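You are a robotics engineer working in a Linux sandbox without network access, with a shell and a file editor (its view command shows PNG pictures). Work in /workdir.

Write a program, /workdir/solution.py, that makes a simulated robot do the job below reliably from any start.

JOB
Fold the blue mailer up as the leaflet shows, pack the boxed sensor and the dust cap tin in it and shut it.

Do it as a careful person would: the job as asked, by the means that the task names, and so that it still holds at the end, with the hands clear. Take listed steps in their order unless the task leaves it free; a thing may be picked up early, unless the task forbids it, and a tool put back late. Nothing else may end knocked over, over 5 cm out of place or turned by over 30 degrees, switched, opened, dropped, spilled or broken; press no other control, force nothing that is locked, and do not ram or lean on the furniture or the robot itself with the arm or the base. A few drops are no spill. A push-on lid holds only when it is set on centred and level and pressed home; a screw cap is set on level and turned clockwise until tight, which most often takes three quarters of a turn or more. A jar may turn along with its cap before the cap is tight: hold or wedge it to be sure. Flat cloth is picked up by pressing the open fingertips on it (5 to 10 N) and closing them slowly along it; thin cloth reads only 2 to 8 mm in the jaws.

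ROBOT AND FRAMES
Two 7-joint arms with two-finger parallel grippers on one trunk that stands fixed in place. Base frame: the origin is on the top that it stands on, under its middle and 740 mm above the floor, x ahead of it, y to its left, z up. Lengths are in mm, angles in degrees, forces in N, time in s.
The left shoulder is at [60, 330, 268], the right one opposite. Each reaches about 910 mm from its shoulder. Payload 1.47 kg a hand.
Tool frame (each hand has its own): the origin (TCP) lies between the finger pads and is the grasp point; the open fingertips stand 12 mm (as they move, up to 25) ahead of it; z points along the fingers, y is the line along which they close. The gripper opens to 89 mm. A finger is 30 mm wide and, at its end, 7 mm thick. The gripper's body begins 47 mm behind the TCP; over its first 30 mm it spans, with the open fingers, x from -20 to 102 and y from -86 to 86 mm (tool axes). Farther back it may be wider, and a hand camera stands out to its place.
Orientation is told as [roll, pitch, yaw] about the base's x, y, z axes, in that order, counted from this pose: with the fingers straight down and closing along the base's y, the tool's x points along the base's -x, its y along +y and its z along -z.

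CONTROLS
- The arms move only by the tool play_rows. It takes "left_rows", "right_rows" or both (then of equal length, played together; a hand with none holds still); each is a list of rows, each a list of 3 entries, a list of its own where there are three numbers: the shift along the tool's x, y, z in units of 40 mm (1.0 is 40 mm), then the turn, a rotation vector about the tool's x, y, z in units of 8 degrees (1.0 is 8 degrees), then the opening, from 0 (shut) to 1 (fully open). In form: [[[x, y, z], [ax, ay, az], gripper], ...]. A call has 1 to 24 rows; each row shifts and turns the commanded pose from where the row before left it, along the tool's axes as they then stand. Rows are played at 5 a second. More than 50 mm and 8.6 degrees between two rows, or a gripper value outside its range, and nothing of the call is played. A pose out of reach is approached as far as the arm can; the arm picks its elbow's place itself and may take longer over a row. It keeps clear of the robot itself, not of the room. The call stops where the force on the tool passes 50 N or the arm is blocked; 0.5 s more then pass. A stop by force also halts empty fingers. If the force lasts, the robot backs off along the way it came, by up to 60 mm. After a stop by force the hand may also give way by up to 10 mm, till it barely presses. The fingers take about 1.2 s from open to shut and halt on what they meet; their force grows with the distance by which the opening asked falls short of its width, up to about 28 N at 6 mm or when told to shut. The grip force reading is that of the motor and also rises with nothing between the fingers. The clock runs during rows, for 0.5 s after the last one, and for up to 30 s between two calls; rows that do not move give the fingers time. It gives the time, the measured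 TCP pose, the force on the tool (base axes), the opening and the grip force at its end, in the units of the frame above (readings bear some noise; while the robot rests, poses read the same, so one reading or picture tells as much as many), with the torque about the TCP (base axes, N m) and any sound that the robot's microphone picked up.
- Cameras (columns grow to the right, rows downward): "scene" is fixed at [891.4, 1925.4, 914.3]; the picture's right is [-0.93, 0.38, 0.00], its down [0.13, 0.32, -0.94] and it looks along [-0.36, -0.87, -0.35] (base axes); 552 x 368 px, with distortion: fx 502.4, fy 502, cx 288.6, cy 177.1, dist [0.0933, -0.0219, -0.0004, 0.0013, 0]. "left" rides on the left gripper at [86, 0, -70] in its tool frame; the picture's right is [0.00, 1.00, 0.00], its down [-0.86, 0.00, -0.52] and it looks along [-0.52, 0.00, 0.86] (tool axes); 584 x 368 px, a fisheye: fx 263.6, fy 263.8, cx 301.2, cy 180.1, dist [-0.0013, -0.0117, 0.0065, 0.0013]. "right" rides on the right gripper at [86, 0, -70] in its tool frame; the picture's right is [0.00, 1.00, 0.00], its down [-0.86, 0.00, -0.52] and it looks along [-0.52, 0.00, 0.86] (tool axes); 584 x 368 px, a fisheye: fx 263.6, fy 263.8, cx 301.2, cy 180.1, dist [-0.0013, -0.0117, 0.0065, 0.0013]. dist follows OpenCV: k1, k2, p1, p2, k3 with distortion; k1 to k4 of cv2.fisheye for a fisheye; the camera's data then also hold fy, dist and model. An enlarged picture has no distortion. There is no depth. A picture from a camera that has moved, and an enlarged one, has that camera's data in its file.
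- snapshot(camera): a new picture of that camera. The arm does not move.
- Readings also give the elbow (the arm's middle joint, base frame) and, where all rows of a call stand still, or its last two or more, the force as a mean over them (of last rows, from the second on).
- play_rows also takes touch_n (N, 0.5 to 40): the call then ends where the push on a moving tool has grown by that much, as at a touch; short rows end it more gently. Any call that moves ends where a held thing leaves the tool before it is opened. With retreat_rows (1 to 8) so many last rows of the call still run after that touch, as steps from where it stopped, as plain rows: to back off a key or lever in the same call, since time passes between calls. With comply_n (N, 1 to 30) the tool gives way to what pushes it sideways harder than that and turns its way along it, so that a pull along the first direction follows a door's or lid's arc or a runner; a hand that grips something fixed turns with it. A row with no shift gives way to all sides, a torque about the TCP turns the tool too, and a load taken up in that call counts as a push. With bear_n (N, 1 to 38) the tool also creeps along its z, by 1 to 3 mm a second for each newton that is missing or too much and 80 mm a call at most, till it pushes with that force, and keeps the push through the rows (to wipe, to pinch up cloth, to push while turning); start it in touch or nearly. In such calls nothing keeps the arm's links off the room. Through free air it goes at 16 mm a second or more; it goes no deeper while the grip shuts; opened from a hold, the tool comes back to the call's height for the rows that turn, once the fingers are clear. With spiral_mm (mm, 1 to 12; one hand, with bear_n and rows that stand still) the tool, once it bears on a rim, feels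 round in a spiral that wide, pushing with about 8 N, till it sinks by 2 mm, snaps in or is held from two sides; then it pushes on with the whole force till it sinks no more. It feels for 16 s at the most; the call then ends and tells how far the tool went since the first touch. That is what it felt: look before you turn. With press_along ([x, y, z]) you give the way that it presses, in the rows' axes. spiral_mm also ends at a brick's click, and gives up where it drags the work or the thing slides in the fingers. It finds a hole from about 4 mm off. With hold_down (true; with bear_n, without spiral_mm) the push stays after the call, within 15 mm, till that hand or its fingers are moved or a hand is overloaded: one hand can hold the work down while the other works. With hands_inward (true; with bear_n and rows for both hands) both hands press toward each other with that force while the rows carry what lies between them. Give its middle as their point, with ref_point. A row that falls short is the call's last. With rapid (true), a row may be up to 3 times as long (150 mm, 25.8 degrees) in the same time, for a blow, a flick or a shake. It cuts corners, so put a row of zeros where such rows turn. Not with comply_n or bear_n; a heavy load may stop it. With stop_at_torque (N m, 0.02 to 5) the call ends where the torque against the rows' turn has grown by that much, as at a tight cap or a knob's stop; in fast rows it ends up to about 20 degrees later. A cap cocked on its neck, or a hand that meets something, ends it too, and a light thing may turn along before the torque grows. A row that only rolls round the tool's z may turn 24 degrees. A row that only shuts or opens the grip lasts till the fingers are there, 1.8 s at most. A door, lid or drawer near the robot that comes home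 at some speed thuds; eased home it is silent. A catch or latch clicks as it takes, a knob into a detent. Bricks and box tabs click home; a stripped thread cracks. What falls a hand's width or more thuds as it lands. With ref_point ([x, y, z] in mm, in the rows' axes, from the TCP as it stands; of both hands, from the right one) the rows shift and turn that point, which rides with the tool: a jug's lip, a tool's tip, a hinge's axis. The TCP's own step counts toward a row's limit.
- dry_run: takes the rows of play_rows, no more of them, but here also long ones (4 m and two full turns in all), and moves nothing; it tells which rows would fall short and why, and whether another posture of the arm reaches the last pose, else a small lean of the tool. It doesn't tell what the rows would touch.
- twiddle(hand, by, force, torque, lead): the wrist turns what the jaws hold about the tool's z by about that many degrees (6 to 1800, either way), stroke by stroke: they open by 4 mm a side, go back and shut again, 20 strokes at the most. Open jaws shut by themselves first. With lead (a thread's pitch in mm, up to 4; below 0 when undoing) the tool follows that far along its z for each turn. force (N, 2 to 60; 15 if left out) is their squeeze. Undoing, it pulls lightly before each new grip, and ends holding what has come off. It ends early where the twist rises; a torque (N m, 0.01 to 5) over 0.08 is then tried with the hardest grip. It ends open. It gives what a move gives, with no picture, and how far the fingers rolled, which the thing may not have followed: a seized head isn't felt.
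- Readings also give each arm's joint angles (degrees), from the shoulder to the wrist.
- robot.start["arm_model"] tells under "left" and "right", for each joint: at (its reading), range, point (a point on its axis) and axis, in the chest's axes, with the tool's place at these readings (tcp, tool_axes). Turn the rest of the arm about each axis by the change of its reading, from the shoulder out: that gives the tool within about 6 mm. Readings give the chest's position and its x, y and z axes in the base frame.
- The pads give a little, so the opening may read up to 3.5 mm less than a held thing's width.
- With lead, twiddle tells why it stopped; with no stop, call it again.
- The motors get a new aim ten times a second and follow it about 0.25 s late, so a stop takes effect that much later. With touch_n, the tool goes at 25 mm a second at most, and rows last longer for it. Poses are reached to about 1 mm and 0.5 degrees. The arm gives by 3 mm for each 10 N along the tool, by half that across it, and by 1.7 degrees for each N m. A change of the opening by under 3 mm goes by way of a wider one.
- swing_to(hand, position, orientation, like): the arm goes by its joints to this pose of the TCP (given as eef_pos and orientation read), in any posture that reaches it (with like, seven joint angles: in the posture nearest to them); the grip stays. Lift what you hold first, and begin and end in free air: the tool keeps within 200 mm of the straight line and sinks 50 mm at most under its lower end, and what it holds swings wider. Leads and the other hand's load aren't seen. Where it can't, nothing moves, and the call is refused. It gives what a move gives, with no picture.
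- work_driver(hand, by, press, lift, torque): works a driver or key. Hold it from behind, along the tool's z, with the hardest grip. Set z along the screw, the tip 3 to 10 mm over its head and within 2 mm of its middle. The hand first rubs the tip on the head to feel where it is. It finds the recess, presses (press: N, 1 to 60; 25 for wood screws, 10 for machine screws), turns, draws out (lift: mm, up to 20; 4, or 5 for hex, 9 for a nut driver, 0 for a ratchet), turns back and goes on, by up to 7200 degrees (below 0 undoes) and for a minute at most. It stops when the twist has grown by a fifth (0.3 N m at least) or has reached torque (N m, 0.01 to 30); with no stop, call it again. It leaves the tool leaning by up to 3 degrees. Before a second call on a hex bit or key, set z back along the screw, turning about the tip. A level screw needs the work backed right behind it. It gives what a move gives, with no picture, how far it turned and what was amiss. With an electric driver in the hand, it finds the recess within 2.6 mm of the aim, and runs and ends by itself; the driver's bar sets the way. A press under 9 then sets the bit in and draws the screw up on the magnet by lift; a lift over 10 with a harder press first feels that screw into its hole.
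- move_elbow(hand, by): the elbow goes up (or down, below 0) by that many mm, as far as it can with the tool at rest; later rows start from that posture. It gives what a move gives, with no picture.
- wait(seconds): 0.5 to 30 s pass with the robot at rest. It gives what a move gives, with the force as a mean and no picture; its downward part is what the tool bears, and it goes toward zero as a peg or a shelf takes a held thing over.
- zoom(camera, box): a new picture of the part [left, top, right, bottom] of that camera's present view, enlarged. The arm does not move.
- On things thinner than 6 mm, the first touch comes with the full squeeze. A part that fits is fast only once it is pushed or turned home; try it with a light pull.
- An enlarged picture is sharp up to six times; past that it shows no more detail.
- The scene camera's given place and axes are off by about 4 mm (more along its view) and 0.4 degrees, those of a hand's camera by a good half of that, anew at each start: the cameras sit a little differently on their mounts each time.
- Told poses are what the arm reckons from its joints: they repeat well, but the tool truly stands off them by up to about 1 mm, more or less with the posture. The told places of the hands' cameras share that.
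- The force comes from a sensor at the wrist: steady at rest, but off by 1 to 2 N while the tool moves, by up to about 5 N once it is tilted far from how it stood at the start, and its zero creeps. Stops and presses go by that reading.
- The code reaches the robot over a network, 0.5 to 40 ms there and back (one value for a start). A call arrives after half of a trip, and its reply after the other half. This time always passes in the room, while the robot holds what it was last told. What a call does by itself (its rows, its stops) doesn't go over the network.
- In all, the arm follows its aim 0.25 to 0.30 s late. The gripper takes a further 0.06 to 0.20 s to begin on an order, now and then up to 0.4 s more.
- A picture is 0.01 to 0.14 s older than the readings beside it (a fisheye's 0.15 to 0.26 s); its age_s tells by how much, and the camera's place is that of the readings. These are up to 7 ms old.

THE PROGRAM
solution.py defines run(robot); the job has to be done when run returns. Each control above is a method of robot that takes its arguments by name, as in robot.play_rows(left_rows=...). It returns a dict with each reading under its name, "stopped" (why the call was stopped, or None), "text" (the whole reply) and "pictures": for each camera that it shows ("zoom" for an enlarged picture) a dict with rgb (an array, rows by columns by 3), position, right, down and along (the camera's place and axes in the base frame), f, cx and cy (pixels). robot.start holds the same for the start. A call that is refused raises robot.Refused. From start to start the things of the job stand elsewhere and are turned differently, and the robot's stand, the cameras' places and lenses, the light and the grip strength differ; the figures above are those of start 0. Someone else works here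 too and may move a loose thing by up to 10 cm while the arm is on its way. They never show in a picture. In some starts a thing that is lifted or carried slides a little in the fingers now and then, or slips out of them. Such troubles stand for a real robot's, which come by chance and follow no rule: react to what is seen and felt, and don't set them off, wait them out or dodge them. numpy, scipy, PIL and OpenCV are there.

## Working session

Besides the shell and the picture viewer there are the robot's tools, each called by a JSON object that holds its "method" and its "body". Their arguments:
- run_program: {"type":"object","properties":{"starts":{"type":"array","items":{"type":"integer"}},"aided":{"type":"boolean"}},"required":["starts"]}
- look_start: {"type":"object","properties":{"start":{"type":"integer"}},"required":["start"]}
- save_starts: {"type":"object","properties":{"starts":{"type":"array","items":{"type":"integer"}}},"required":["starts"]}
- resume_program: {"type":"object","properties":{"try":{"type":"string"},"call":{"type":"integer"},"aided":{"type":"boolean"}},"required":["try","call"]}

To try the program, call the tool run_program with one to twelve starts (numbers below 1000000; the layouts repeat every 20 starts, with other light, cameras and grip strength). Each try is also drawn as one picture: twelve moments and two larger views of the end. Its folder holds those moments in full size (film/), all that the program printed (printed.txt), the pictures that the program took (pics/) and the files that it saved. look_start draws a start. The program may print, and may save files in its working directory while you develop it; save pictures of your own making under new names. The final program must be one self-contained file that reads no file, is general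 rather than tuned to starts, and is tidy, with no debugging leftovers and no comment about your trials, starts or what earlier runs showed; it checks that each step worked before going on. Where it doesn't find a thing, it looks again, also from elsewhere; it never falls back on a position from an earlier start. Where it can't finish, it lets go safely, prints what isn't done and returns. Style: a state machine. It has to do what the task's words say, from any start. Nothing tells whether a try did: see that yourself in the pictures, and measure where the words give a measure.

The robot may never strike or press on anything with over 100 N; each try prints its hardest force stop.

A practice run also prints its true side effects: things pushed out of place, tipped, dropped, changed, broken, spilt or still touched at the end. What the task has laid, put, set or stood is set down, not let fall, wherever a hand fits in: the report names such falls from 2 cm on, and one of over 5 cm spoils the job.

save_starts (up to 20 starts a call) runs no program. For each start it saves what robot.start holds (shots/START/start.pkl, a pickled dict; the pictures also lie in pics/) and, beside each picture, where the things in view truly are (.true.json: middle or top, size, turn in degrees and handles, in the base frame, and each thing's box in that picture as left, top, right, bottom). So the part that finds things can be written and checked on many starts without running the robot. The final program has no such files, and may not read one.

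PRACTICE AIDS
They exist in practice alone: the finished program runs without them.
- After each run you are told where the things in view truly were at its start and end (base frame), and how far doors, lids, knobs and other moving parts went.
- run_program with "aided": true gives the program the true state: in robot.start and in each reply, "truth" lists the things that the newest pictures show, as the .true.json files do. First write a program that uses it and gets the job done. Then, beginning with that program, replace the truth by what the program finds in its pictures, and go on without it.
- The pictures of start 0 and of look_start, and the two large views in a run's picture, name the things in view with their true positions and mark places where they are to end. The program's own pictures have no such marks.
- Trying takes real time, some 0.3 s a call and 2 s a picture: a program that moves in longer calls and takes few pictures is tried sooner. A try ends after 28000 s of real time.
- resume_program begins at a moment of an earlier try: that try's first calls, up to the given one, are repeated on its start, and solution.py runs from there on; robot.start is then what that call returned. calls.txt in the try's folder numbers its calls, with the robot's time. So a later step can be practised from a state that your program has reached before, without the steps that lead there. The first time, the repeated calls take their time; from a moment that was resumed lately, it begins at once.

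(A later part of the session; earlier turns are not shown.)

```bash
cd /workdir; sed -n 420,867p src/e_job.py
```

```text
        def from_partners_spot(item):
            return np.linalg.norm(self.items[item.name][:2] - PARKING[partner(item).name])

        for item in sorted((SENSOR, TIN), key=from_partners_spot):
            spot = self.parking_spot(item)
            if np.linalg.norm(self.items[item.name][:2] - spot) < 15:
                continue
            way = [np.maximum(self.items[item.name][:2], (240, -np.inf)), spot]
            goals = [Goal(nodding(out, lean, camera), way, 32, 0)
                     for lean in (8, 22) for out in ((1, 0, 0), (0, 1, 0)) for camera in (1, -1)]
            hand, path = self.pick(item, goals)
            hand.move(path[:-2], step=30)
            if self.set_down(hand, item, *path[-3:]):
                self.items[item.name] = self.carried(item, path[0], path[-1])
            if not self.refine_item(item, self.snap([hand])[0]):
                self.seek_item(item)
            if np.linalg.norm(self.items[item.name][:2] - spot) > 15:
                raise Trouble(f"the {item.name} did not get to its place")

    def plan_front_lift(self):
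        """Which hand lifts the front wall and where, and how the other one holds the floor down."""
        best, edge = (-99,), to_base(self.mailer.place, FRONT * 150)
        hands = sorted(self.hands, key=lambda hand: np.linalg.norm(hand.arm.foot - edge))
        for lifter, x, camera in product(hands, (30, -30), (-1, 1)):
            path = self.mailer.path([at_front_edge(x, camera, 67, 60), at_front_edge(x, camera, 67, 0),
                                     at_front_edge(x, camera, 50, 36)] + front_scoop(x, camera)[0])
            plan = lifter.plan(path)
            if plan.score < FAIR_SCORE:
                continue
            home = to_local(self.mailer.place, lifter.other.arm.foot)
            leans = sorted((vec(cos(a), sin(a), 0) for a in (25, 60, 90, 120, 155)), key=lambda out: -out @ home)
            for out, holder_camera in product(leans[:3], (-1, 1)):
                press = pressing(x, 27, out, 40, holder_camera)
                hold = self.mailer.path([backed_off(press, 110), press])
                score = min(plan.score, hands_gap(path, hold) + 20, lifter.other.plan(hold, plan.postures[::4]).score)
                best = max(best, (score, lifter, x, camera, press), key=first)
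                if score > GOOD_SCORE:
                    return best
        return best

    def raise_front(self):
        """One hand holds the floor down; the other lifts the front wall by its edge and creases it."""
        self.locate()
        if self.mailer["front"] >= 32:
            return
        if self.retry:
            self.drag(LIFT_PLACE)
        for drags in range(10):
            score, *choice = self.plan_front_lift()
            if score > max(4, GOOD_SCORE - 3 * drags) and np.hypot(*(self.mailer.place - LIFT_PLACE)[:2]) < 190:
                break
            self.drag(LIFT_PLACE)
        else:
            raise Trouble("the front wall stays out of reach")
        lifter, x, camera, press = choice
        holder, (scoop, back) = lifter.other, front_scoop(x, camera)
        self.go(holder, self.mailer.path([backed_off(press, 110), press]))
        self.expect_unmoved()
        holder.move(self.mailer.path([backed_off(press, 110), shifted(press, UP * 4)]), rest=2)
        holder.bear(HOLD_FORCE, rot_z(self.mailer.place[2]) @ FRONT * 7)
        lifter.travel(self.mailer.path([at_front_edge(x, camera, 110, 90), at_front_edge(x, camera, 67, 0)] + scoop),
                      self.clear_height)
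        self.look(4)
        for force in (16, 20, 24):
            if self.mailer["front"] > 7:
                break
            self.lift_front_edge(lifter, x, camera, force)
            lifter.move(self.mailer.path([shifted(scoop[0], UP * 40)]))
            self.mailer.expect("front", 10, 10)
            self.look(4)
        if self.mailer["front"] <= 7:
            raise Trouble("the front wall's edge does not come up")
        lifter.move(self.mailer.path(scoop[:2]), rest=1)
        lifter.move(self.mailer.path(scoop[2:]), step=12, rest=2)
        lifter.move(self.mailer.path(back))
        holder.move([shifted(holder.pose, UP * 15), shifted(backed_off(holder.pose, 120), UP * 50)])
        self.mailer.expect("front", 48, 15)
        self.locate()
        if self.mailer["front"] < 32:
            raise Trouble("the front wall did not take its crease")

    def lift_front_edge(self, hand, x, camera, force):
        """Presses a pad against the cut edge and lifts the wall by friction."""
        ahead = rot_z(self.mailer.place[2]) @ FRONT
        above, beside, edge = self.mailer.path([at_front_edge(x, camera, reach, z)
                                                for reach, z in ((67, 8), (67, 0), (WALL, 0))])
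        hand.move([above], rest=2)
        idle = hand.read("force")
        for sink in (0.5, 1.5, 2.5, 3.5):
            hand.move([shifted(beside, -UP * sink)], step=5, rest=2)
            if (hand.read("force") - idle)[2] > 1.5:
                break
        depth, felt = 0, 0
        for _ in range(8):
            depth += min(3, 0.4 * (force - felt))
            hand.move([shifted(edge, -ahead * depth - UP * sink)], step=5, rest=2)
            felt = (hand.read("force") - idle) @ ahead
            if abs(felt - force) < 0.15 * force + 0.7 or depth > 22:
                break
        give = (hand.measured.tip - hand.pose.tip) @ ahead
        hand.move(self.mailer.path([at_front_edge(x, camera, WALL * cos(a) - depth + give * (1 - cos(a)),
                                                  (WALL - 0.4 * give) * sin(a) + min(2, a / 4) - 0.3)
                                    for a in range(5, 36, 5)]), step=8, rest=2)
        hand.move([shifted(hand.pose, ahead * 30)], step=10)

    def set_front(self):
        """Bends the front wall far past upright and keeps it there, so that it stays up."""
        self.bring_to(WALL_STATION)
        grip = self.hold.grip
        self.move_hold([pinching(grip, a) for a in range(97, 147, 7)])
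        self.session.wait(11)
        self.move_hold([pinching(grip, a) for a in range(139, 89, -7)])
        self.front_rest = 85
        self.mailer.expect_all({"front ear+": (-7, 5), "front ear-": (-7, 5)})
        if self.hold.hand.measured.gap < 1.2:
            raise Trouble("the front wall slipped out of the fingers")

    def measure_back(self, angles):
        """Finds the back wall's angle, which lies near one of those given."""
        self.decide([{"back": (angle, 10), "lid": (2, 5), "back ear+": (-5, 6), "back ear-": (-5, 6)}
                     for angle in angles], moved=6)
        return self.mailer["back"]

    def raise_back(self):
        """A finger levers the back wall up by the lid, and then creases it from behind."""
        if self.retry:
            for hand in self.hands:
                self.stand_back(hand)
            self.measure_back((3, 30, 60, 85))
        lever = self.bring_to(WALL_STATION)
        holder, angle = lever.other, self.mailer["back"]
        behind, push, back = map(self.mailer.path, back_wall_push())
        rise = self.mailer.path([under_lid(a) for a in range(40, 131, 10)])
        if angle < 52:
            self.start_back(lever, holder, rise[:6] + behind)
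        else:
            self.let_go()
            self.go(lever, behind)
        flap = self.mailer.path([leaning((198, 0, CARD + 5), (1, 0, 0), 8, -1, 0)])[0]
        holder.travel([at_height(flap, 60), flap], 110 if angle < 52 else self.clear_height)
        holder.move([flap], rest=2)
        holder.bear(HOLD_FORCE)
        if angle < 52:
            if self.measure_back((3, 35)) < 20:
                raise Trouble("the back wall did not come up")
            lever.move(rise, step=15, rest=10)
            lever.move(rise[:0:-1])
            if self.measure_back((35, 68)) < 52:
                raise Trouble("the lid slid off the finger")
        if lever.move(behind, touch_n=10):
            raise Trouble("the finger does not get behind the back wall")
        lever.move(push, step=15)
        lever.press_down(18, rows=10)
        self.session.wait(25 if self.retry else 12)
        lever.move(back, step=30)
        lever.move([behind[1], shifted(behind[0], rot_z(self.mailer.place[2]) @ vec(-120, 60, 80))])
        holder.move([shifted(holder.pose, UP * 20), at_height(holder.pose, 130)])
        self.measure_back((30, 60, 86))
        self.locate()
        if self.mailer["back"] < 76:
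            raise Trouble("the back wall does not stay up")

    def start_back(self, lever, holder, later):
        """The holder tips the blank so that a finger gets under the lid, which is lifted part of the way."""
        grip, angle = self.hold.grip, max(0, self.mailer["back"] - 18)
        entry = self.mailer.path([under_lid(angle, 100), under_lid(angle)])
        lift = self.mailer.path([under_lid(a) for a in range(10, 71, 10) if a > angle])
        self.go(lever, entry + lift[:3] + later)
        tipping = [heeled(grip, 80, 17 * t, 11 * t, vec(60, 271, 0)) for t in (0, 0.3, 0.6, 1)[:1 if angle else 4]]
        self.move_hold(tipping, rest=2)
        if holder.measured.gap < 1.2:
            raise Trouble("the front wall slipped out of the fingers")
        lever.move(entry[1:], rest=1)
        self.move_hold(tipping[::-1])
        holder.grip(24, rest=0)
        self.hold = None
        self.mailer.expect("front", 84, 6)
        floor = Pose(vec(0, 10, 8), upright((-1, 0, 0)), 0)
        holder.move(self.mailer.path([Pose(vec(grip.x, -66, 72), floor.rot, 24), shifted(floor, (-10, -25, 64)), floor]),
                    rest=2)
        holder.bear(HOLD_FORCE - 5, 0 * UP)
        lever.move(lift, step=9, rest=2)
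        lever.move(self.mailer.path([under_lid(a) for a in (55, 40, 28)]))
        self.mailer.expect("back", 35, 10)
        holder.move([shifted(holder.pose, UP * 20)])

    def fold_ears(self, side):
        hand, sign = self.bring_to(SIDE_STATIONS[side]), suffix(side)
        paths = {"back ear" + sign: ear_path(side, 1), "front ear" + sign: ear_path(side, -1)}
        todo = [ear for ear in paths if self.mailer[ear] < 70]
        whole = [pose for ear in todo for part in paths[ear] for pose in part]
        self.go(hand, self.mailer.path(whole + sum(side_wall_paths(side), [])))
        for ear in todo:
            fold, back = map(self.mailer.path, paths[ear])
            hand.move(fold[:2])
            hand.move(fold[2:], step=15)
            self.session.wait(4)
            hand.move(back, step=25)
            self.mailer.expect(ear, 90, 15)
        self.locate(3)
        if min(self.mailer[ear] for ear in paths) < 60:
            raise Trouble("an ear still stands out")

    def nudge_back(self, hand, way, push):
        """Sets the back wall upright; while it leans, its ear stands too high for the side wall."""
        hand.move(self.mailer.path(way))
        hand.move(self.mailer.path(push), step=12, rest=5)
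        hand.move(self.mailer.path(way[::-1]), step=25)
        self.mailer.expect("back", 86, 4)

    def raise_side(self, hand, side, other_flat):
        """The holder tips the blank so that a finger gets under the side flap, which is then raised."""
        entry, rise, roll, tuck = map(self.mailer.path, side_wall_paths(side))
        self.approach(hand, entry + rise + roll + tuck)
        if other_flat:
            self.nudge_back(hand, *back_wall_nudge(side))
        hand.move(entry[:2])
        grip, (roll_by, pivot) = self.hold.grip, (7, 216) if other_flat else (6, 90)
        self.move_hold([heeled(grip, 90, -side * roll_by, 0, vec(-side * pivot, 0, 0))])
        hand.move(entry[2:])
        self.move_hold([pinching(grip)])
        hand.move(rise, step=20)
        hand.move(roll, step=10, rest=3)
        return tuck

    def regain_side(self, hand, side, other_flat):
        """Takes up a side wall that has sprung back."""
        way, push = back_wall_nudge(side)
        regain, tuck = regain_path(side, np.clip(self.mailer["outer" + suffix(side)], 38, 55))
        self.go(hand, self.mailer.path((way[2:] + push if other_flat else []) + regain + tuck))
        if other_flat:
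            self.nudge_back(hand, way[2:], push)
        hand.move(self.mailer.path(regain[:1]), rest=2)
        hand.move(self.mailer.path(regain[1:]), step=12)
        return self.mailer.path(tuck)

    def lock_side(self, side):
        """Raises a side wall, rolls its inner half over the ears and presses its tabs into the floor."""
        hand, sign = self.bring_to(SIDE_STATIONS[side]), suffix(side)
        flat, sprung, locked = ({crease + sign: (angle, slack) for crease, angle in zip(SIDE_CREASES, angles)}
                                for angles, slack in (((3, 0, 0), 3), ((50, 45, 58), 12), ((90, 91, 88), 3)))
        take_up = self.raise_side if self.mailer["outer" + sign] < 25 else self.regain_side
        tuck = take_up(hand, side, self.mailer["outer" + suffix(-side)] < 45)
        self.mailer.expect_all(sprung)
        if hand.move(tuck, step=5, touch_n=14):
            raise Trouble("the side wall's inner half does not go down")
        clicked = self.seat_tabs(hand, side)
        self.mailer.expect_all(locked)
        if not clicked:
            self.decide([flat, sprung, locked])
        if self.mailer["outer" + sign] < 82:
            raise Trouble("the side wall's tabs do not hold")
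        self.mailer.expect_all({"front ear" + sign: (90, 0), "back ear" + sign: (90, 0)})
        self.front_rest = 89

    def seat_tabs(self, hand, side):
        """Squeezes the two halves of the wall together and presses on its top. True if both tabs click."""
        clicks = self.session.clicks
        for lean in (8, 12, 16):
            for pose in self.mailer.path(squeeze_path(side, lean)):
                hand.move([pose], step=3, turn=1.5, rest=2)
            if hand.measured.gap < 13:
                hand.press_down(15, rows=8)
                break
        hand.grip(36, rest=1)
        hand.move([at_height(hand.pose, 80)])
        top = self.mailer.path([astride(side, 79, 80, 0)])[0]
        hand.move([top], rest=2)
        for force in (18, 28):
            hand.move([at_height(top, 68)])
            hand.press_down(force, rows=8)
            hand.move([at_height(top, 90)])
            hand.take_readings()
            if self.session.clicks - clicks >= 2:
                break
        hand.move([at_height(top, 130)])
        return self.session.clicks - clicks >= 2

    def pack(self, item, spot, rot):
        """Sets the item down on the mailer's floor. Gives the hand that did it."""
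        self.let_go()
        self.locate()
        way = to_base(self.mailer.place, [(np.sign(self.in_mailer(item)[0]) * 170, -35, 0), (*spot, 0)])
        hand, path = self.pick(item, [Goal(rot_z(self.mailer.place[2]) @ rot, way[:, :2], 76, CARD)])
        hand.move(path[:2], step=30)
        before = self.mailer.place
        self.look(4)
        above, down, free = self.mailer.path([Pose(to_local(before, p.tip), rot_z(-before[2]) @ p.rot, p.gap)
                                              for p in path[-3:]])
        if self.set_down(hand, item, above, down, free):
            self.items[item.name] = self.carried(item, path[0], down)
        return hand

    def look_inside(self, hand, item):
        """Measures the item from above the open mailer; raises Trouble if it is not in there."""
        x = self.in_mailer(item)[0] if self.is_inside(item) else 0
        self.approach(hand, self.mailer.path([Pose(vec(x, 0, 150), nodding(FRONT, 8), 78)]))
        self.look(4)
        view = self.views[self.hands.index(hand)]
        if not self.refine_item(item, view):
            self.seek_item(item)
            self.refine_item(item, view)
        if not self.is_inside(item):
            raise Trouble(f"the {item.name} is not in the mailer")

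    def pack_sensor(self):
        """The sensor is set down where the fingers fit beside it, and then pushed toward the -x wall."""
        rot = nodding(FRONT, 8)
        hand = self.free_hand() if self.is_inside(SENSOR) else self.pack(SENSOR, (-17, 0), rot)
        for _ in range(3):
            self.look_inside(hand, SENSOR)
            x = self.in_mailer(SENSOR)[0]
            if x < SENSOR_SPOT[0] + 4:
                return
            start, end = x + 43, SENSOR_SPOT[0] + 39
            path = self.mailer.path([Pose(vec(x, 0, z), rot, 0) for x, z in
                                     ((start, 100), (start, 11), (end, 11), (end + 8, 11), (end + 8, 100))])
            hand.move(path[:1], rest=2)
            hand.move(path[1:2])
            hand.move(path[2:3], step=8)
            hand.move(path[3:])
            self.items[SENSOR.name] = np.r_[to_base(self.mailer.place, (*SENSOR_SPOT, 0))[:2], self.items[SENSOR.name][2]]
        raise Trouble("the boxed sensor does not slide to its place")

    def pack_tin(self):
        if not self.is_inside(TIN):
            self.look_inside(self.pack(TIN, TIN_SPOT, nodding((1, -1, 0), 8)), TIN)

    def fold_wing(self, side):
        wing = "wing" + suffix(side)
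        if self.mailer[wing] >= 85:
            return
        hand = self.bring_to(LID_STATIONS[side])
        fold, back = map(self.mailer.path, wing_path(side))
        self.approach(hand, fold + back)
        hand.move(fold[:2])
        hand.move(fold[2:-1], step=12)
        hand.move(fold[-1:], rest=3)
        self.session.wait(5)
        hand.move(back, step=20)
        self.mailer.expect_all({wing: (93, 10), "back": (90, 3)})

    def fold_tuck(self):
        if self.mailer["tuck"] >= 35:
            return
        hand = self.bring_to(LID_STATIONS[-1])
        fold, back = map(self.mailer.path, tuck_path(-1))
        self.go(hand, fold + back + self.mailer.path(sum(wing_path(-1), [])))
        hand.move(fold[:2])
        hand.move(fold[2:3], rest=2)
        if hand.measured.gap < 1.2:
            raise Trouble("the tuck flap is not between the fingers")
        hand.move(fold[3:], rest=4)
        hand.move(back)
        self.mailer.expect_all({"tuck": (55, 10), "lid": (0, 5)})

    def check_flaps(self):
        """Gives the state that folds a flap again if that one would not go into the box."""
        hand = self.hold.hand if self.hold else self.left
        self.stand_back(hand.other)
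        self.let_go()
        self.inspect(hand=hand)
        for crease, least, state in (("wing+", 85, "fold the right wing"), ("tuck", 35, "fold the tuck flap"),
                                     ("wing-", 85, "fold the left wing")):
            if self.mailer[crease] < least:
                return state
        return None

    def measure_lid(self):
        """Looks from both sides, and takes the position of the lid that explains the views best."""
        for hand in self.hands:
            self.stand_back(hand)
        self.decide([{"lid": (lid, 10), "tuck": (tuck, 10 if lid < 60 else 0)}
                     for lid, tuck in ((90, 90), (72, 100), (45, 65), (20, 65), (0, 55))], moved=20)
        self.inspect()

    def shut(self):
        """One hand backs the box; the other guides the tuck flap in and presses the lid home."""
        hand, stop, lid = self.left, self.right, self.mailer["lid"]
        catch, swing, home = shut_paths(max(0, lid))
        if lid >= 62:
            catch, swing, home = [shifted(home[1], UP * 30)], home[1:2], home[2:]
        self.go(stop, self.mailer.path(backstop_path()))
        self.expect_unmoved()
        stop.move(self.mailer.path(backstop_path()[:2]))
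        stop.move(self.mailer.path(backstop_path()[2:]), step=10)
        backed = self.mailer.shape[:3] = self.mailer.place + rot_z(self.mailer.place[2]) @ FRONT * 2
        hand.travel(self.mailer.path([at_height(catch[0], self.clear_height)] + catch + swing + home), self.clear_height)
        self.expect_unmoved(8)
        self.mailer.shape[:3] = backed
        hand.move(self.mailer.path(catch[:1]))
        hand.move(self.mailer.path(catch), step=10, rest=2)
        if not hand.move(self.mailer.path(swing), step=15, turn=7.5, rest=2, touch_n=20):
            hand.move(self.mailer.path(home), step=10, touch_n=20)
            self.session.wait(15)
        hand.move([shifted(hand.pose, UP * 10)], step=3)
        hand.move([shifted(hand.pose, UP * 120)])
        stop.move(self.mailer.path(backstop_path()[1::-1]))
        self.measure_lid()
        if self.mailer["lid"] < 86:
            raise Trouble("the lid does not stay shut")
        for hand in self.hands:
            self.stand_back(hand)


# Each state: the step that does it, that step's arguments, and the state that follows unless the
# step names another. A state whose step is in trouble is entered again.
STATES = {
    "find the things": (Job.survey, (), "make room"),
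    "make room": (Job.clear_table, (), "raise the front wall"),
    "raise the front wall": (Job.raise_front, (), "set the front wall"),
    "set the front wall": (Job.set_front, (), "raise the back wall"),
    "raise the back wall": (Job.raise_back, (), "fold the left ears"),
    "fold the left ears": (Job.fold_ears, (-1,), "lock the left wall"),
    "lock the left wall": (Job.lock_side, (-1,), "fold the right ears"),
    "fold the right ears": (Job.fold_ears, (1,), "lock the right wall"),
    "lock the right wall": (Job.lock_side, (1,), "pack the sensor"),
    "pack the sensor": (Job.pack_sensor, (), "pack the tin"),
    "pack the tin": (Job.pack_tin, (), "fold the right wing"),
    "fold the right wing": (Job.fold_wing, (1,), "fold the tuck flap"),
    "fold the tuck flap": (Job.fold_tuck, (), "fold the left wing"),
    "fold the left wing": (Job.fold_wing, (-1,), "check the flaps"),
    "check the flaps": (Job.check_flaps, (), "shut the lid"),
    "shut the lid": (Job.shut, (), None),
}
TRIES = 4


def work(job, state):
    entries = Counter()
    while state:
        entries[state] += 1
        if entries[state] > TRIES:
            job.withdraw()
            print("Not done: " + ", ".join(list(STATES)[list(STATES).index(state):]) + ".")
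            return
        step, arguments, following = STATES[state]
        job.retry = entries[state] - 1
        try:
            state = step(job, *arguments) or following
        except (Trouble, job.session.robot.Refused) as trouble:
            print(f"Could not {state}: {trouble}.")
            job.withdraw()
    print("The mailer is folded, packed and shut.")


def run(robot):
    work(Job(robot), "find the things")
```

```bash
cd /workdir; cat src/d_paths.py
```

```text
# ---------------------------------------------------------------- paths in the mailer's frame
# `camera` is +1 or -1 and tells on which side of a leaning hand its camera stands.
# `side` is +1 or -1 for the mailer's side at +x or -x.

FRONT_CREASE = vec(0, -HALF_DEPTH, CARD / 2)
LID_CREASE = vec(0, 53.3, 62.2)   # with the back wall upright


def leaning(point, out, lean, camera, gap, offset=0.0):
    """The hand with its wrist leaning toward `out`, and its fingers opening in that plane.

    `point` lies on the line through the fingertips, `offset` from their middle toward `out`.
    """
    out = unit(out)
    rot = tool_axes(-(sin(lean) * out + cos(lean) * UP), camera * np.cross(UP, out))
    return Pose(vec(*point) - offset * (cos(lean) * out - sin(lean) * UP), rot, gap)


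def nodding(out, lean, camera=1):
    """The tool's axes with the wrist leaning toward `out`, and the fingers opening across that."""
    return tool_axes(-(sin(lean) * unit(out) + cos(lean) * UP), camera * unit(out))


def on_flap(crease, out, angle, radius):
    """The place on a raised flap's outer face at `radius` from its crease."""
    along, normal = out * cos(angle) + UP * sin(angle), out * sin(angle) - UP * cos(angle)
    return crease + radius * along + normal * CARD / 2


def not_below(point, z):
    return vec(point[0], point[1], max(point[2], z))


def backed_off(pose, distance):
    return shifted(pose, -pose.rot[:, 2] * distance)


def pressing(x, y, out, lean, camera):
    """Shut fingers on card that lies on the table."""
    return leaning((x, y, CARD), out, lean, camera, 0, 6)


def viewing(target, azimuth, distance):
    """The hand with its camera looking steeply down at the target."""
    out = vec(cos(azimuth), sin(azimuth), 0)
    rot = tool_axes(-UP * cos(7) + out * sin(7), out)
    eye = target + distance * (out * sin(15) + UP * cos(15))
    return Pose(eye - rot @ CAMERA_SEAT + rot[:, 2] * finger_length(FULL_GAP), rot, FULL_GAP)


def at_front_edge(x, camera, reach, z):
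    """The outer pad flat against the front wall's cut edge, `reach` from the crease."""
    return leaning((x, -HALF_DEPTH - reach, z), FRONT, 5, camera, 44, 22)


def front_scoop(x, camera):
    """The outer finger slips under the raised edge and folds the wall past upright; the way back."""
    def under(angle, radius, lean):
        point = on_flap(FRONT_CREASE + vec(x, 0, 0), FRONT, angle, radius)
        return leaning(not_below(point, 7.5), FRONT, lean, camera, 36, 18)

    fold = [(0, 75, 45), (5, 56, 45), (15, 52, 45), (30, 50, 45), (45, 46, 40), (60, 44, 30),
            (75, 44, 25), (90, 44, 20), (105, 44, 20)]
    back = [(85, 44, 20), (65, 44, 20), (50, 46, 25), (50, 110, 25)]
    return ([shifted(under(0, 80, 45), UP * 20)] + [under(*step) for step in fold],
            [under(*step) for step in back])


# Where along the front wall a hand pinches it.
Grip = namedtuple("Grip", "x camera")


def pinching(grip, wall=90, gap=0):
    """The fingers on both faces of the front wall, which stands at the given angle."""
    pose = leaning((grip.x, -HALF_DEPTH, 35.5), FRONT, 0, grip.camera, gap)
    return swung(pose, rot_x(90 - wall), FRONT_CREASE)


def pinch_path(grip, wall):
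    wall = max(50, wall)
    around = pinching(grip, wall, 44)
    return [backed_off(around, 50), around, pinching(grip, wall), pinching(grip)]


def heeled(grip, wall, roll, pitch, pivot):
    """The pinch that tips the whole mailer about a place on the table and so lifts its far parts."""
    pose, crease = pinching(grip, wall), FRONT_CREASE + vec(grip.x, 0, 0)
    moved = pivot + rot_y(roll) @ rot_x(-pitch) @ (crease - pivot)
    return Pose(moved + rot_y(roll) @ (pose.tip - crease), rot_y(roll) @ pose.rot, 0)


def tilted(roll, pitch, camera):
    return rot_x(-pitch) @ rot_y(roll) @ upright(camera)


def under_lid(angle, outside=0):
    """Shut fingers that come from the -x side and bear the lid, which is in line with the back wall."""
    roll, pitch = np.interp(angle, [40, 90, 125], [-50, -35, -10]), np.interp(angle, [40, 90, 140], [0, 15, 20])
    x = np.interp(angle, [20, 60, 90], [-50, -33, -10]) - outside
    tip = vec(x, HALF_DEPTH + 185 * cos(angle), max(8, CARD / 2 + 185 * sin(angle)))
    return Pose(tip, tilted(roll, pitch, BACK), 0)


def back_wall_push():
    """Down behind the half raised wall; on the wall itself to far past upright; the way back."""
    def on_wall(angle, radius, pitch):
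        rot = tilted(-5, pitch, BACK)
        return Pose(on_flap(vec(0, HALF_DEPTH, CARD / 2), BACK, angle, radius) + rot[:, 0] * 16, rot, 0)

    behind = [(48, 185, 42), (50, 120, 44), (52, 60, 44)]
    push = [(70, 58, 35), (90, 56, 25), (110, 54, 20), (130, 52, 10), (140, 50, 5), (145, 50, 0)]
    return [[on_wall(*step) for step in part] for part in (behind, push, push[-3::-1])]


def from_side(side, x, y, z):
    """Shut fingers that slant in from the side; the point is on their upper edge."""
    return leaning((side * x, y, z), (side, 0, 0), 50, -side, 0, -6)


def ear_path(side, end):
    """From outside, the fingers sweep the front (end -1) or back ear far in; the way back."""
    def at(x, y, z=14.5):
        return from_side(side, x, end * y, z)

    def on_ear(angle, radius, z=14.5):
        x, y = 85 + radius * cos(angle) + 1.5 * sin(angle), 56 - radius * sin(angle) + 1.5 * cos(angle)
        return at(x, y + (16 if angle < 90 else -16), z)

    fold = [(0, 35), (25, 35), (50, 35), (78, 38), (100, 26, 18), (115, 30, 23), (130, 32, 25),
            (145, 34, 25), (160, 34, 25)]
    back = [(145, 34, 20), (130, 34, 16), (110, 30)]
    return ([at(175, 88, 50), at(150, 88), at(120, 88)] + [on_ear(*step) for step in fold],
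            [on_ear(*step) for step in back] + [at(100, 12), at(150, 12, 50)])


def back_wall_nudge(side):
    """The way round behind the lid's wing, and the push that sets the back wall upright."""
    way = [(165, 12, 70), (148, 60, 110), (145, 110, 110), (105, 110, 110), (105, 96, 110)]
    return [from_side(side, *step) for step in way], [from_side(side, 105, 52, 110)]


def side_wall_paths(side):
    """Under the side flap; up with it; its inner half over the ears; and down inside them."""
    out = vec(side, 0, 0)

    def under(point, lean, gap=0):
        return leaning(not_below(point, 12), out, lean, -side, gap, -gap / 2 - 6)

    entry = [under(out * 240 + UP * 52, 50), under(out * 240, 50), under(out * 196, 50)]
    rise = [under(on_flap(out * HALF_WIDTH + UP * CARD / 2, out, angle, 107), lean)
            for angle, lean in ((12, 50), (25, 50), (40, 50), (55, 45), (70, 35), (85, 25))]
    roll = [under(on_flap(out * 84 + UP * 62.6, out, angle, 44), lean, gap)
            for angle, lean, gap in ((100, 20, 0), (120, 14, 18), (140, 8, 38), (160, 4, 53))]
    tuck = [astride(side, x, z, gap) for x, z, gap in ((99, 64, 53), (97, 54, 48), (94, 40, 42), (91.5, 28, 36))]
    return entry, rise, roll, tuck


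def regain_path(side, outer):
    """The outer finger sets a side wall that has sprung back upright; the inner one then takes over."""
    def behind(angle, lean, gap):
        out = vec(side, 0, 0)
        return leaning(on_flap(out * HALF_WIDTH + UP * CARD / 2, out, angle, 50), out, lean, -side, gap, gap / 2)

    push = [(outer - 14, 40, 84), (outer, 40, 84), (75, 40, 84), (85, 35, 70), (92, 25, 58), (93, 10, 52)]
    tuck = [astride(side, x, z, gap) for x, z, gap in ((88, 50, 46), (88.5, 40, 40), (90, 28, 36))]
    return [backed_off(behind(*push[0]), 70)] + [behind(*step) for step in push], tuck


def squeeze_path(side, lean):
    """The hand rights itself as it shuts, so that the inner finger lifts the tabs over the floor."""
    def at(share, gap):
        return swung(astride(side, 90, 22, gap), rot_y(-side * lean * share), vec(side * 90, 0, 59))

    return [at(1, 38), at(1, 22 + 0.65 * lean), at(0.7, 17 + 0.4 * lean), at(0.35, 12 + 0.2 * lean), at(0, 7)]


def astride(side, x, z, gap):
    """The upright hand over a side wall, its outer pad at x."""
    return leaning((side * x, 0, z), (side, 0, 0), 0, -side, gap, gap / 2)


def sideways(side, lean):
    return tool_axes(vec(-side * sin(lean), 0, -cos(lean)), UP)


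def wing_path(side):
    """A finger sweeps the wing forward and in, and the hand squeezes it to the lid; the way back."""
    def at(x, y, gap=56):
        return Pose(LID_CREASE + vec(side * x, y + gap / 2, 55), sideways(side, 70), gap)

    fold = [(175, 44), (110, 44), (110, 4), (107, -18), (99, -33), (86, -38), (72, -38, 46),
            (60, -33, 40), (48, -25, 30), (46, -11.5, 13)]
    back = [(46, -40, 48), (56, -66, 78), (160, -66, 78)]
    return [at(*step) for step in fold], [at(*step) for step in back]


def tuck_path(side):
    """From the side, the hand pinches the tuck flap and bends it forward; the way back."""
    def at(x, angle, gap, give):
        tip = LID_CREASE + rot_x(-give) @ (UP * LID_DEPTH + rot_x(angle) @ vec(side * x, 0, 35))
        return Pose(tip, rot_x(angle - give) @ sideways(side, 90), gap)

    fold = [(150, 0, 50, 0), (50, 0, 50, 0)] + [(50, a, 0, min(7, a / 6)) for a in range(0, 111, 22)]
    back = [(50, 85, 0, 5), (50, 60, 0, 0), (50, 60, 36, 0), (140, 60, 36, 0)]
    return [at(*step) for step in fold], [at(*step) for step in back]


def backstop_path():
    """Shut fingers come down behind the back wall and close up to it, so that the box cannot slide."""
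    return [leaning((-45, y, z), (-1, 0, 0), 60, -1, 0) for y, z in ((105, 120), (105, 14), (67, 14))]


def on_lid(angle, from_ridge, lean, gap):
    """The back finger on the outside of the lid, which is `angle` forward of upright."""
    point = on_flap(LID_CREASE, BACK, 90 + angle, LID_DEPTH - from_ridge)
    return leaning(point, BACK, lean, 1, gap, gap / 2)


def shut_paths(lid):
    """The open hand takes lid and tuck flap as a V, swings the flap in, and presses the lid home."""
    def on_tuck(angle, radius):
        return on_flap(LID_CREASE + UP * LID_DEPTH, BACK, 90 + angle, radius)

    def front_finger(angle, gap):
        return leaning(on_tuck(angle, 35), BACK, 25, 1, gap, -gap / 2)

    def both(angle, from_ridge, radius):
        back, front = on_flap(LID_CREASE, BACK, 90, LID_DEPTH - from_ridge), on_tuck(angle, radius)
        span = front - back
        return leaning((back + front) / 2, BACK, np.degrees(np.arctan2(span[2], -span[1])), 1,
                       np.linalg.norm(span))

    catch = [shifted(front_finger(30, 52), (0, 15, 25)), front_finger(30, 52), front_finger(55, 52),
             front_finger(80, 50), both(100, 22, 35), both(117, 26, 34)]
    swing = [swung(catch[-1], rot_x(angle), LID_CREASE) for angle in range(3, 67, 7) if angle > lid]
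    home = [(67, 26, -30, 46), (69, 27, -10, 66), (75, 30, 0, 66), (84, 32, 0, 66), (93, 32, 0, 66)]
    return [swung(pose, rot_x(lid), LID_CREASE) for pose in catch], swing, [on_lid(*step) for step in home]


def way_between(start, goal, turn):
    """Places from start to goal; the shift is made early, the turn evenly."""
    share = np.linspace(0, 1, max(int(abs(turn) / 10), 4) + 1)[1:, None]
    return np.hstack([start[:2] + (goal[:2] - start[:2]) * np.minimum(1, 1.5 * share), start[2] + turn * share])


def carry_path(places, grip):
    return [placed(place, [shifted(pinching(grip), UP)])[0] for place in places]
```

```bash
cd /workdir; cat src/b_arm.py
```

```text
# ---------------------------------------------------------------- arms

# The trunk's post between the arms, as capsules: two ends and a radius.
POST = [(vec(0, 0, 0), vec(0, 0, 60), 47), (vec(-10, 0, 110), vec(-60, 0, 110), 55),
        (vec(-40, 0, 100), vec(-200, 0, 900), 20)]
WRIST = 247
LINK_RADII = vec(62, 62, 58, 52, 52, 55, 52, 50, 50, 50, 48, 52)
HAND_RADII = np.r_[LINK_RADII[-4:], 24, 22, 20, 20, 14, 14]
LEAFLET = vec(96.5, 210, 265)   # it stands like a tent: half its depth, half its width, its height


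def leaflet_room(place, points):
    """How far the points are from the leaflet. Its place is None if it stands out of the way."""
    if place is None:
        return np.full(points.shape[:-1], np.inf)
    x, y, z = np.moveaxis(abs(to_local(place, points)), -1, 0)
    beyond = np.array([0.94 * (x - LEAFLET[0] * (1 - z / LEAFLET[2])), y - LEAFLET[1], z - LEAFLET[2]])
    return np.linalg.norm(np.maximum(beyond, 0), axis=0) + np.minimum(beyond.max(0), 0)


class Kinematics:
    """One arm's joints. Every method works on a stack of postures."""

    def __init__(self, start, side):
        model = start["arm_model"][side]
        chest, origin = np.array(start["chest axes"]).T, np.array(start["chest position"])
        self.zero, self.limits = np.array(model["at"]), np.array(model["range"])
        self.points = np.array(model["point"]) @ chest.T + origin
        self.axes = np.array([unit(chest @ axis) for axis in model["axis"]])
        self.tcp = chest @ model["tcp"] + origin
        self.rot = chest @ Rotation.from_matrix(np.array(model["tool_axes"]).T).as_matrix()
        self.skews = np.array([np.cross(np.eye(3), axis) for axis in self.axes])
        self.foot = self.points[0] * vec(1, 1, 0)

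    def forward(self, q):
        """The TCP, the tool's axes, and each joint's point and axis."""
        angle = (q - self.zero)[:, :, None, None]
        turns = np.eye(3) + sin(angle) * self.skews + (1 - cos(angle)) * (self.skews @ self.skews)
        rot, shift = np.tile(np.eye(3), (len(q), 1, 1)), np.zeros((len(q), 3))
        points, axes = np.empty((2, len(q), 7, 3))
        for i in range(7):
            points[:, i], axes[:, i] = rot @ self.points[i] + shift, rot @ self.axes[i]
            rot = rot @ turns[:, i]
            shift = points[:, i] - rot @ self.points[i]
        return rot @ self.tcp + shift, rot @ self.rot, points, axes

    def solve(self, pose, q, rounds):
        """The postures at this pose that lie nearest to q, and which of them reach it."""
        goal = tcp_of(pose)
        for _ in range(rounds):
            tcp, rot, points, axes = self.forward(q)
            spin = Rotation.from_matrix(pose.rot @ rot.transpose(0, 2, 1)).as_rotvec()
            error = np.hstack([(goal - tcp) / 300, spin])
            size = np.linalg.norm(error, axis=1)
            if size.max() < 5e-4:
                break
            columns = np.concatenate([np.cross(axes, tcp[:, None] - points) / 300, axes], 2)
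            damping = (1e-4 + 0.03 * np.minimum(size, 1))[:, None, None] * np.eye(6)
            push = np.linalg.solve(columns.transpose(0, 2, 1) @ columns + damping, error[..., None])
            step = np.degrees(columns @ push)[..., 0]
            step *= np.minimum(1, 30 / (abs(step).max(1, keepdims=True) + 1e-9))
            q = np.clip(q + step, *self.limits.T)
        return q, size < 5e-3

    def links(self, q):
        """The middles of balls with LINK_RADII that fill the arm, from its foot to the gripper."""
        tcp, rot, p, _ = self.forward(q)
        chain = [self.foot + UP * z + 0 * tcp for z in (50, 160, 268)]
        chain += [(p[:, 1] + p[:, 3]) / 2, p[:, 2], p[:, 3], (p[:, 3] + p[:, 4]) / 2, p[:, 4]]
        return np.stack(chain + [tcp - rot[:, :, 2] * d for d in (WRIST, 195, 145, 90)], 1)

    def room(self, q):
        """The least margin to the joints' ends, the robot itself, the table and things behind."""
        joints = np.minimum(q - self.limits[:, 0], self.limits[:, 1] - q) * vec(1, 1, 1, 2, 1, 1, 1)
        balls = self.links(q)
        outer = balls[:, 7:]
        column = distance_to_segment(outer, self.foot, self.foot + UP * 288) - 95
        upper_arm = distance_to_segment(outer, balls[:, 2:3], balls[:, 4:5]) - 95
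        post = [distance_to_segment(balls[:, 5:9], a, b) - r - 45 for a, b, r in POST]
        table = balls[:, 5:9, 2] - vec(70, 55, 45, 45)
        behind = np.maximum(balls[:, 4:7, 2] - 310, balls[:, 4:7, 0] + 80)
        return np.hstack([joints, column, upper_arm, table, behind] + post).min(1)


def hand_balls(pose):
    """The middles of balls with HAND_RADII that fill the wrist, camera, knuckles and fingers."""
    knuckle, pad, end = 33 + 0.38 * pose.gap, pose.gap / 2 + 3, finger_length(pose.gap) - 14
    local = [(0, 0, -d) for d in (WRIST, 195, 145, 90)]
    local += [(93, 0, -82), (-32, 0, -127), (0, knuckle, -52), (0, -knuckle, -52), (0, pad, end), (0, -pad, end)]
    return tcp_of(pose) + np.array(local) @ pose.rot.T


def gap_between(balls, radii, others, other_radii):
    distance = np.linalg.norm(balls[..., :, None, :] - others, axis=-1)
    return (distance - radii[:, None] - other_radii).min((-1, -2))


def hands_gap(poses, other_poses):
    """The least room between a hand in any of the poses and one in any of the others."""
    balls = np.array([hand_balls(pose) for pose in poses])
    return min(gap_between(balls, HAND_RADII, hand_balls(pose), HAND_RADII).min() for pose in other_poses)


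Plan = namedtuple("Plan", "score postures")


class Hand:
    """Moves one gripper along paths of poses, and plans postures that reach them."""

    def __init__(self, session, side):
        self.session, self.side = session, side
        self.sign = 1 if side == "left" else -1
        self.arm = Kinematics(session.reading, side)
        self.other = self.leaflet = None
        self.gap = min(FULL_GAP, float(self.read("finger_gap")))
        self.mount_error = np.zeros(6)
        self.take_readings()

    def read(self, name):
        return np.array(self.session.reading[f"{self.side}_{name}"], float)

    @property
    def measured(self):
        rot = Rotation.from_euler("xyz", self.read("orientation"), degrees=True).as_matrix() @ TOOL_ZERO
        gap = min(FULL_GAP, float(self.read("finger_gap")))
        return Pose(self.read("eef_pos") + rot[:, 2] * finger_length(gap), rot, gap)

    @property
    def pose(self):
        """The pose that the hand was last told."""
        return Pose(self.tcp + self.rot[:, 2] * finger_length(self.gap), self.rot, self.gap)

    @property
    def posture(self):
        return self.read("joint angles")[None]

    def take_readings(self):
        """Takes the measured pose for the commanded one; true while nothing pushes the hand."""
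        self.tcp, self.rot = self.read("eef_pos"), self.measured.rot

    def play(self, rows, **options):
        reply = self.session.call("play_rows", **{f"{self.side}_rows": rows}, **options)
        if reply["stopped"] or "bear_n" in options or "out of reach" in reply["text"]:
            self.take_readings()
        return reply

    def row_to(self, pose, last_gap):
        # A very small change of the opening goes by way of a wider one, so it is put off.
        if pose.gap == last_gap or min(abs(pose.gap - self.gap), abs(pose.gap - last_gap)) >= 4:
            self.gap = pose.gap
        tcp = tcp_of(opened(pose, self.gap))
        row = [(self.rot.T @ (tcp - self.tcp) / 40).tolist(),
               (turn_vector(self.rot.T @ pose.rot) / 8).tolist(), float(self.gap / FULL_GAP)]
        self.tcp, self.rot = tcp, pose.rot
        return row

    def move(self, path, step=35, turn=7, rest=0, **options):
        """Goes along the path, then rests for some rows. True if it ended at a touch."""
        path = list(path)
        while len(path) > 1 and same_pose(path[0], self.pose):
            path.pop(0)
        poses = subdivided([self.pose] + path, step, turn) + path[-1:] * rest
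        for _ in range(len(poses) // 24 + 7):
            poses[:1] = subdivided([self.pose, poses[0]], step + 1, turn + 0.1)
            why = self.play([self.row_to(pose, path[-1].gap) for pose in poses[:24]], **options)["stopped"]
            if why and "held thing left" not in why:
                if "touch_n" in options:
                    return True
                raise Trouble(f"the {self.side} hand was stopped: {why}")
            row = re.search(r"row (\d+)", why or "row 25")
            del poses[:int(row.group(1)) - 1 if row else 0]
            if not poses:
                return False
        raise Trouble(f"the {self.side} hand keeps being stopped")

    def grip(self, gap, rest=2):
        self.move([opened(self.pose, gap)], rest=rest)

    def press_down(self, force, rows=7, **options):
        still = [[0, 0, 0], [0, 0, 0], float(self.gap / FULL_GAP)]
        self.play([still] * rows, bear_n=force, press_along=(self.rot.T @ -UP).tolist(), **options)

    def bear(self, force, sideways=None):
        """Sinks from just above its work until it pushes down with the force, and stays like that.

        If a sideways push is given, that is then set too.
        """
        idle = self.read("force")
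        for _ in range(9):
            felt = self.read("force") - idle
            missing = -UP * (force - felt[2])
            if sideways is not None and felt[2] > 0.7 * force:
                missing[:2] = (sideways + felt)[:2]
            if missing[2] > -2 and np.hypot(*missing[:2]) < 2.5:
                return
            self.move([shifted(self.pose, missing / vec(5, 5, 4))], step=3, rest=2)
        if felt[2] < 0.7 * force:
            raise Trouble(f"the {self.side} hand finds nothing to bear on")

    def plan(self, path, beside=None):
        """The best way to follow the path, with the other arm in the postures `beside` if given."""
        wrist = tcp_of(path[0]) - path[0].rot[:, 2] * WRIST - self.arm.foot
        heading = np.degrees(np.arctan2(wrist[1], wrist[0])) * self.arm.axes[0, 2]
        seeds = [(heading - 0.7 * elbow, -20, elbow, 140, 0, 60, roll)
                 for elbow in (-60, -30, 0, 30, 60) for roll in (-120, 0, 120)]
        q, reached = self.arm.solve(path[0], np.array(seeds, float), 30)
        return self.follow(path, q[reached], beside)

    def follow(self, path, q, beside):
        """Follows the path from each of the postures q, and gives the one with the most room."""
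        steps = path[:1] + subdivided([opened(pose, 40) for pose in path], 70, 14)
        score = np.full(len(q), min(25, *map(self.hand_room, path + steps)), float)
        trail = np.empty((len(q), 0, 7))
        others = None if beside is None else self.other.arm.links(beside).reshape(-1, 3)
        for pose in steps:
            if not len(q):
                break
            after, reached = self.arm.solve(pose, q, 10)
            balls, radii = self.arm.links(after)[:, :-2], LINK_RADII[:-2]
            score = np.minimum(score, self.arm.room(after))
            score = np.minimum(score, (leaflet_room(self.leaflet, balls) - radii).min(1) - 15)
            if others is not None:
                score = np.minimum(score, gap_between(balls, radii, others, np.tile(LINK_RADII, len(beside))) - 25)
            keep = reached & (abs(after - q).max(1) < 50) & (score > -10)
            trail = np.concatenate([trail, after[:, None]], 1)[keep]
            q, score = after[keep], score[keep]
        if not len(q):
            return Plan(-99, None)
        score -= 0.05 * abs(trail[:, 0, 2]) + 0.4 * np.maximum(abs(trail[..., 2:5:2]).max(1) - (60, 90), 0).sum(1)
        best = np.argmax(score - 0.01 * abs(trail[:, 0] - self.posture).max(1))
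        return Plan(score[best], trail[best])

    def hand_room(self, pose):
        """The hand's margin to the post, the arms' columns, the other shoulder and the leaflet."""
        columns = [(hand.arm.foot, hand.arm.foot + UP * 288, 60) for hand in (self, self.other)]
        balls = hand_balls(pose)
        shoulder = np.linalg.norm(balls[:5] - self.other.arm.foot - UP * 268, axis=1) - vec(198, 198, 198, 198, 160)
        trunk = min((distance_to_segment(balls[3:], a, b) - r - HAND_RADII[3:]).min() for a, b, r in POST + columns)
        return min(shoulder.min() / 2, trunk + 8, (leaflet_room(self.leaflet, balls) - HAND_RADII).min() - 10)

    def swing(self, pose, posture):
        """Goes by the joints. False if the robot finds no way."""
        try:
            reply = self.session.call("swing_to", hand=self.side, like=posture.tolist(),
                                      position=tcp_of(opened(pose, self.gap)).tolist(),
                                      orientation=roll_pitch_yaw(pose.rot @ TOOL_ZERO).tolist())
        except self.session.robot.Refused:
            return False
        self.take_readings()
        if reply["stopped"]:
            raise Trouble(f"the {self.side} hand was stopped: {reply['stopped']}")
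        return True

    def travel(self, path, height):
        """Goes over `height` to the start of the path, in a posture that reaches all of it."""
        above = opened(at_height(path[0], max(height, path[0].tip[2])), self.gap)
        work, beside = [above] + list(path), self.other.posture
        plan = self.plan(work, beside)
        if plan.postures is None:
            raise Trouble(f"the {self.side} hand cannot reach its work")
        self.take_readings()
        if self.pose.tip[2] < height - 5:
            self.move([at_height(self.pose, height)], step=48)
        enough = min(plan.score, 18) - 3
        straight = [self.pose] + subdivided([self.pose, above], 50, 20)
        if (self.follow([self.pose] + work, self.posture, beside).score < enough
                or min(map(self.hand_room, straight)) < 15
                or hands_gap(straight, [self.other.pose]) < 10):
            if not self.swing(above, plan.postures[0]):
                self.move(self.joint_way(above, plan.postures[0]), step=48, turn=8.4)
                if self.follow(work, self.posture, beside).score < enough:
                    self.swing(above, plan.postures[0])
        self.move([above, path[0]], step=48, turn=8.4)
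        if np.linalg.norm(self.measured.tip - path[0].tip) > 15:
            raise Trouble(f"the {self.side} hand did not get to its work")

    def joint_way(self, goal, posture):
        """Poses that lead to the goal as the joints would, but without sinking on the way."""
        change = posture - self.posture
        share = np.linspace(0, 1, int(abs(change).max() / 20) + 3)[1:-1]
        tcps, rots, _, _ = self.arm.forward(self.posture + change * share[:, None])
        tips = tcps + rots[:, :, 2] * finger_length(self.gap)
        tips[:, 2] = np.maximum(tips[:, 2], np.interp(share, [0, 1], [self.pose.tip[2], goal.tip[2]]))
        return [Pose(tip, rot, self.gap) for tip, rot in zip(tips, rots)] + [goal]


class Session:
    """The robot, its newest readings and the clicks that it has heard."""

    def __init__(self, robot):
        self.robot, self.reading, self.clicks = robot, robot.start, 0

    def call(self, control, **arguments):
        reply = getattr(self.robot, control)(**arguments)
        if "left_eef_pos" in reply:
            self.reading = reply
        heard = re.search(r"heard:(.*)", reply.get("text", ""))
        self.clicks += heard.group(1).count("click") if heard else 0
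        return reply

    def wait(self, seconds):
        self.call("wait", seconds=seconds)
```

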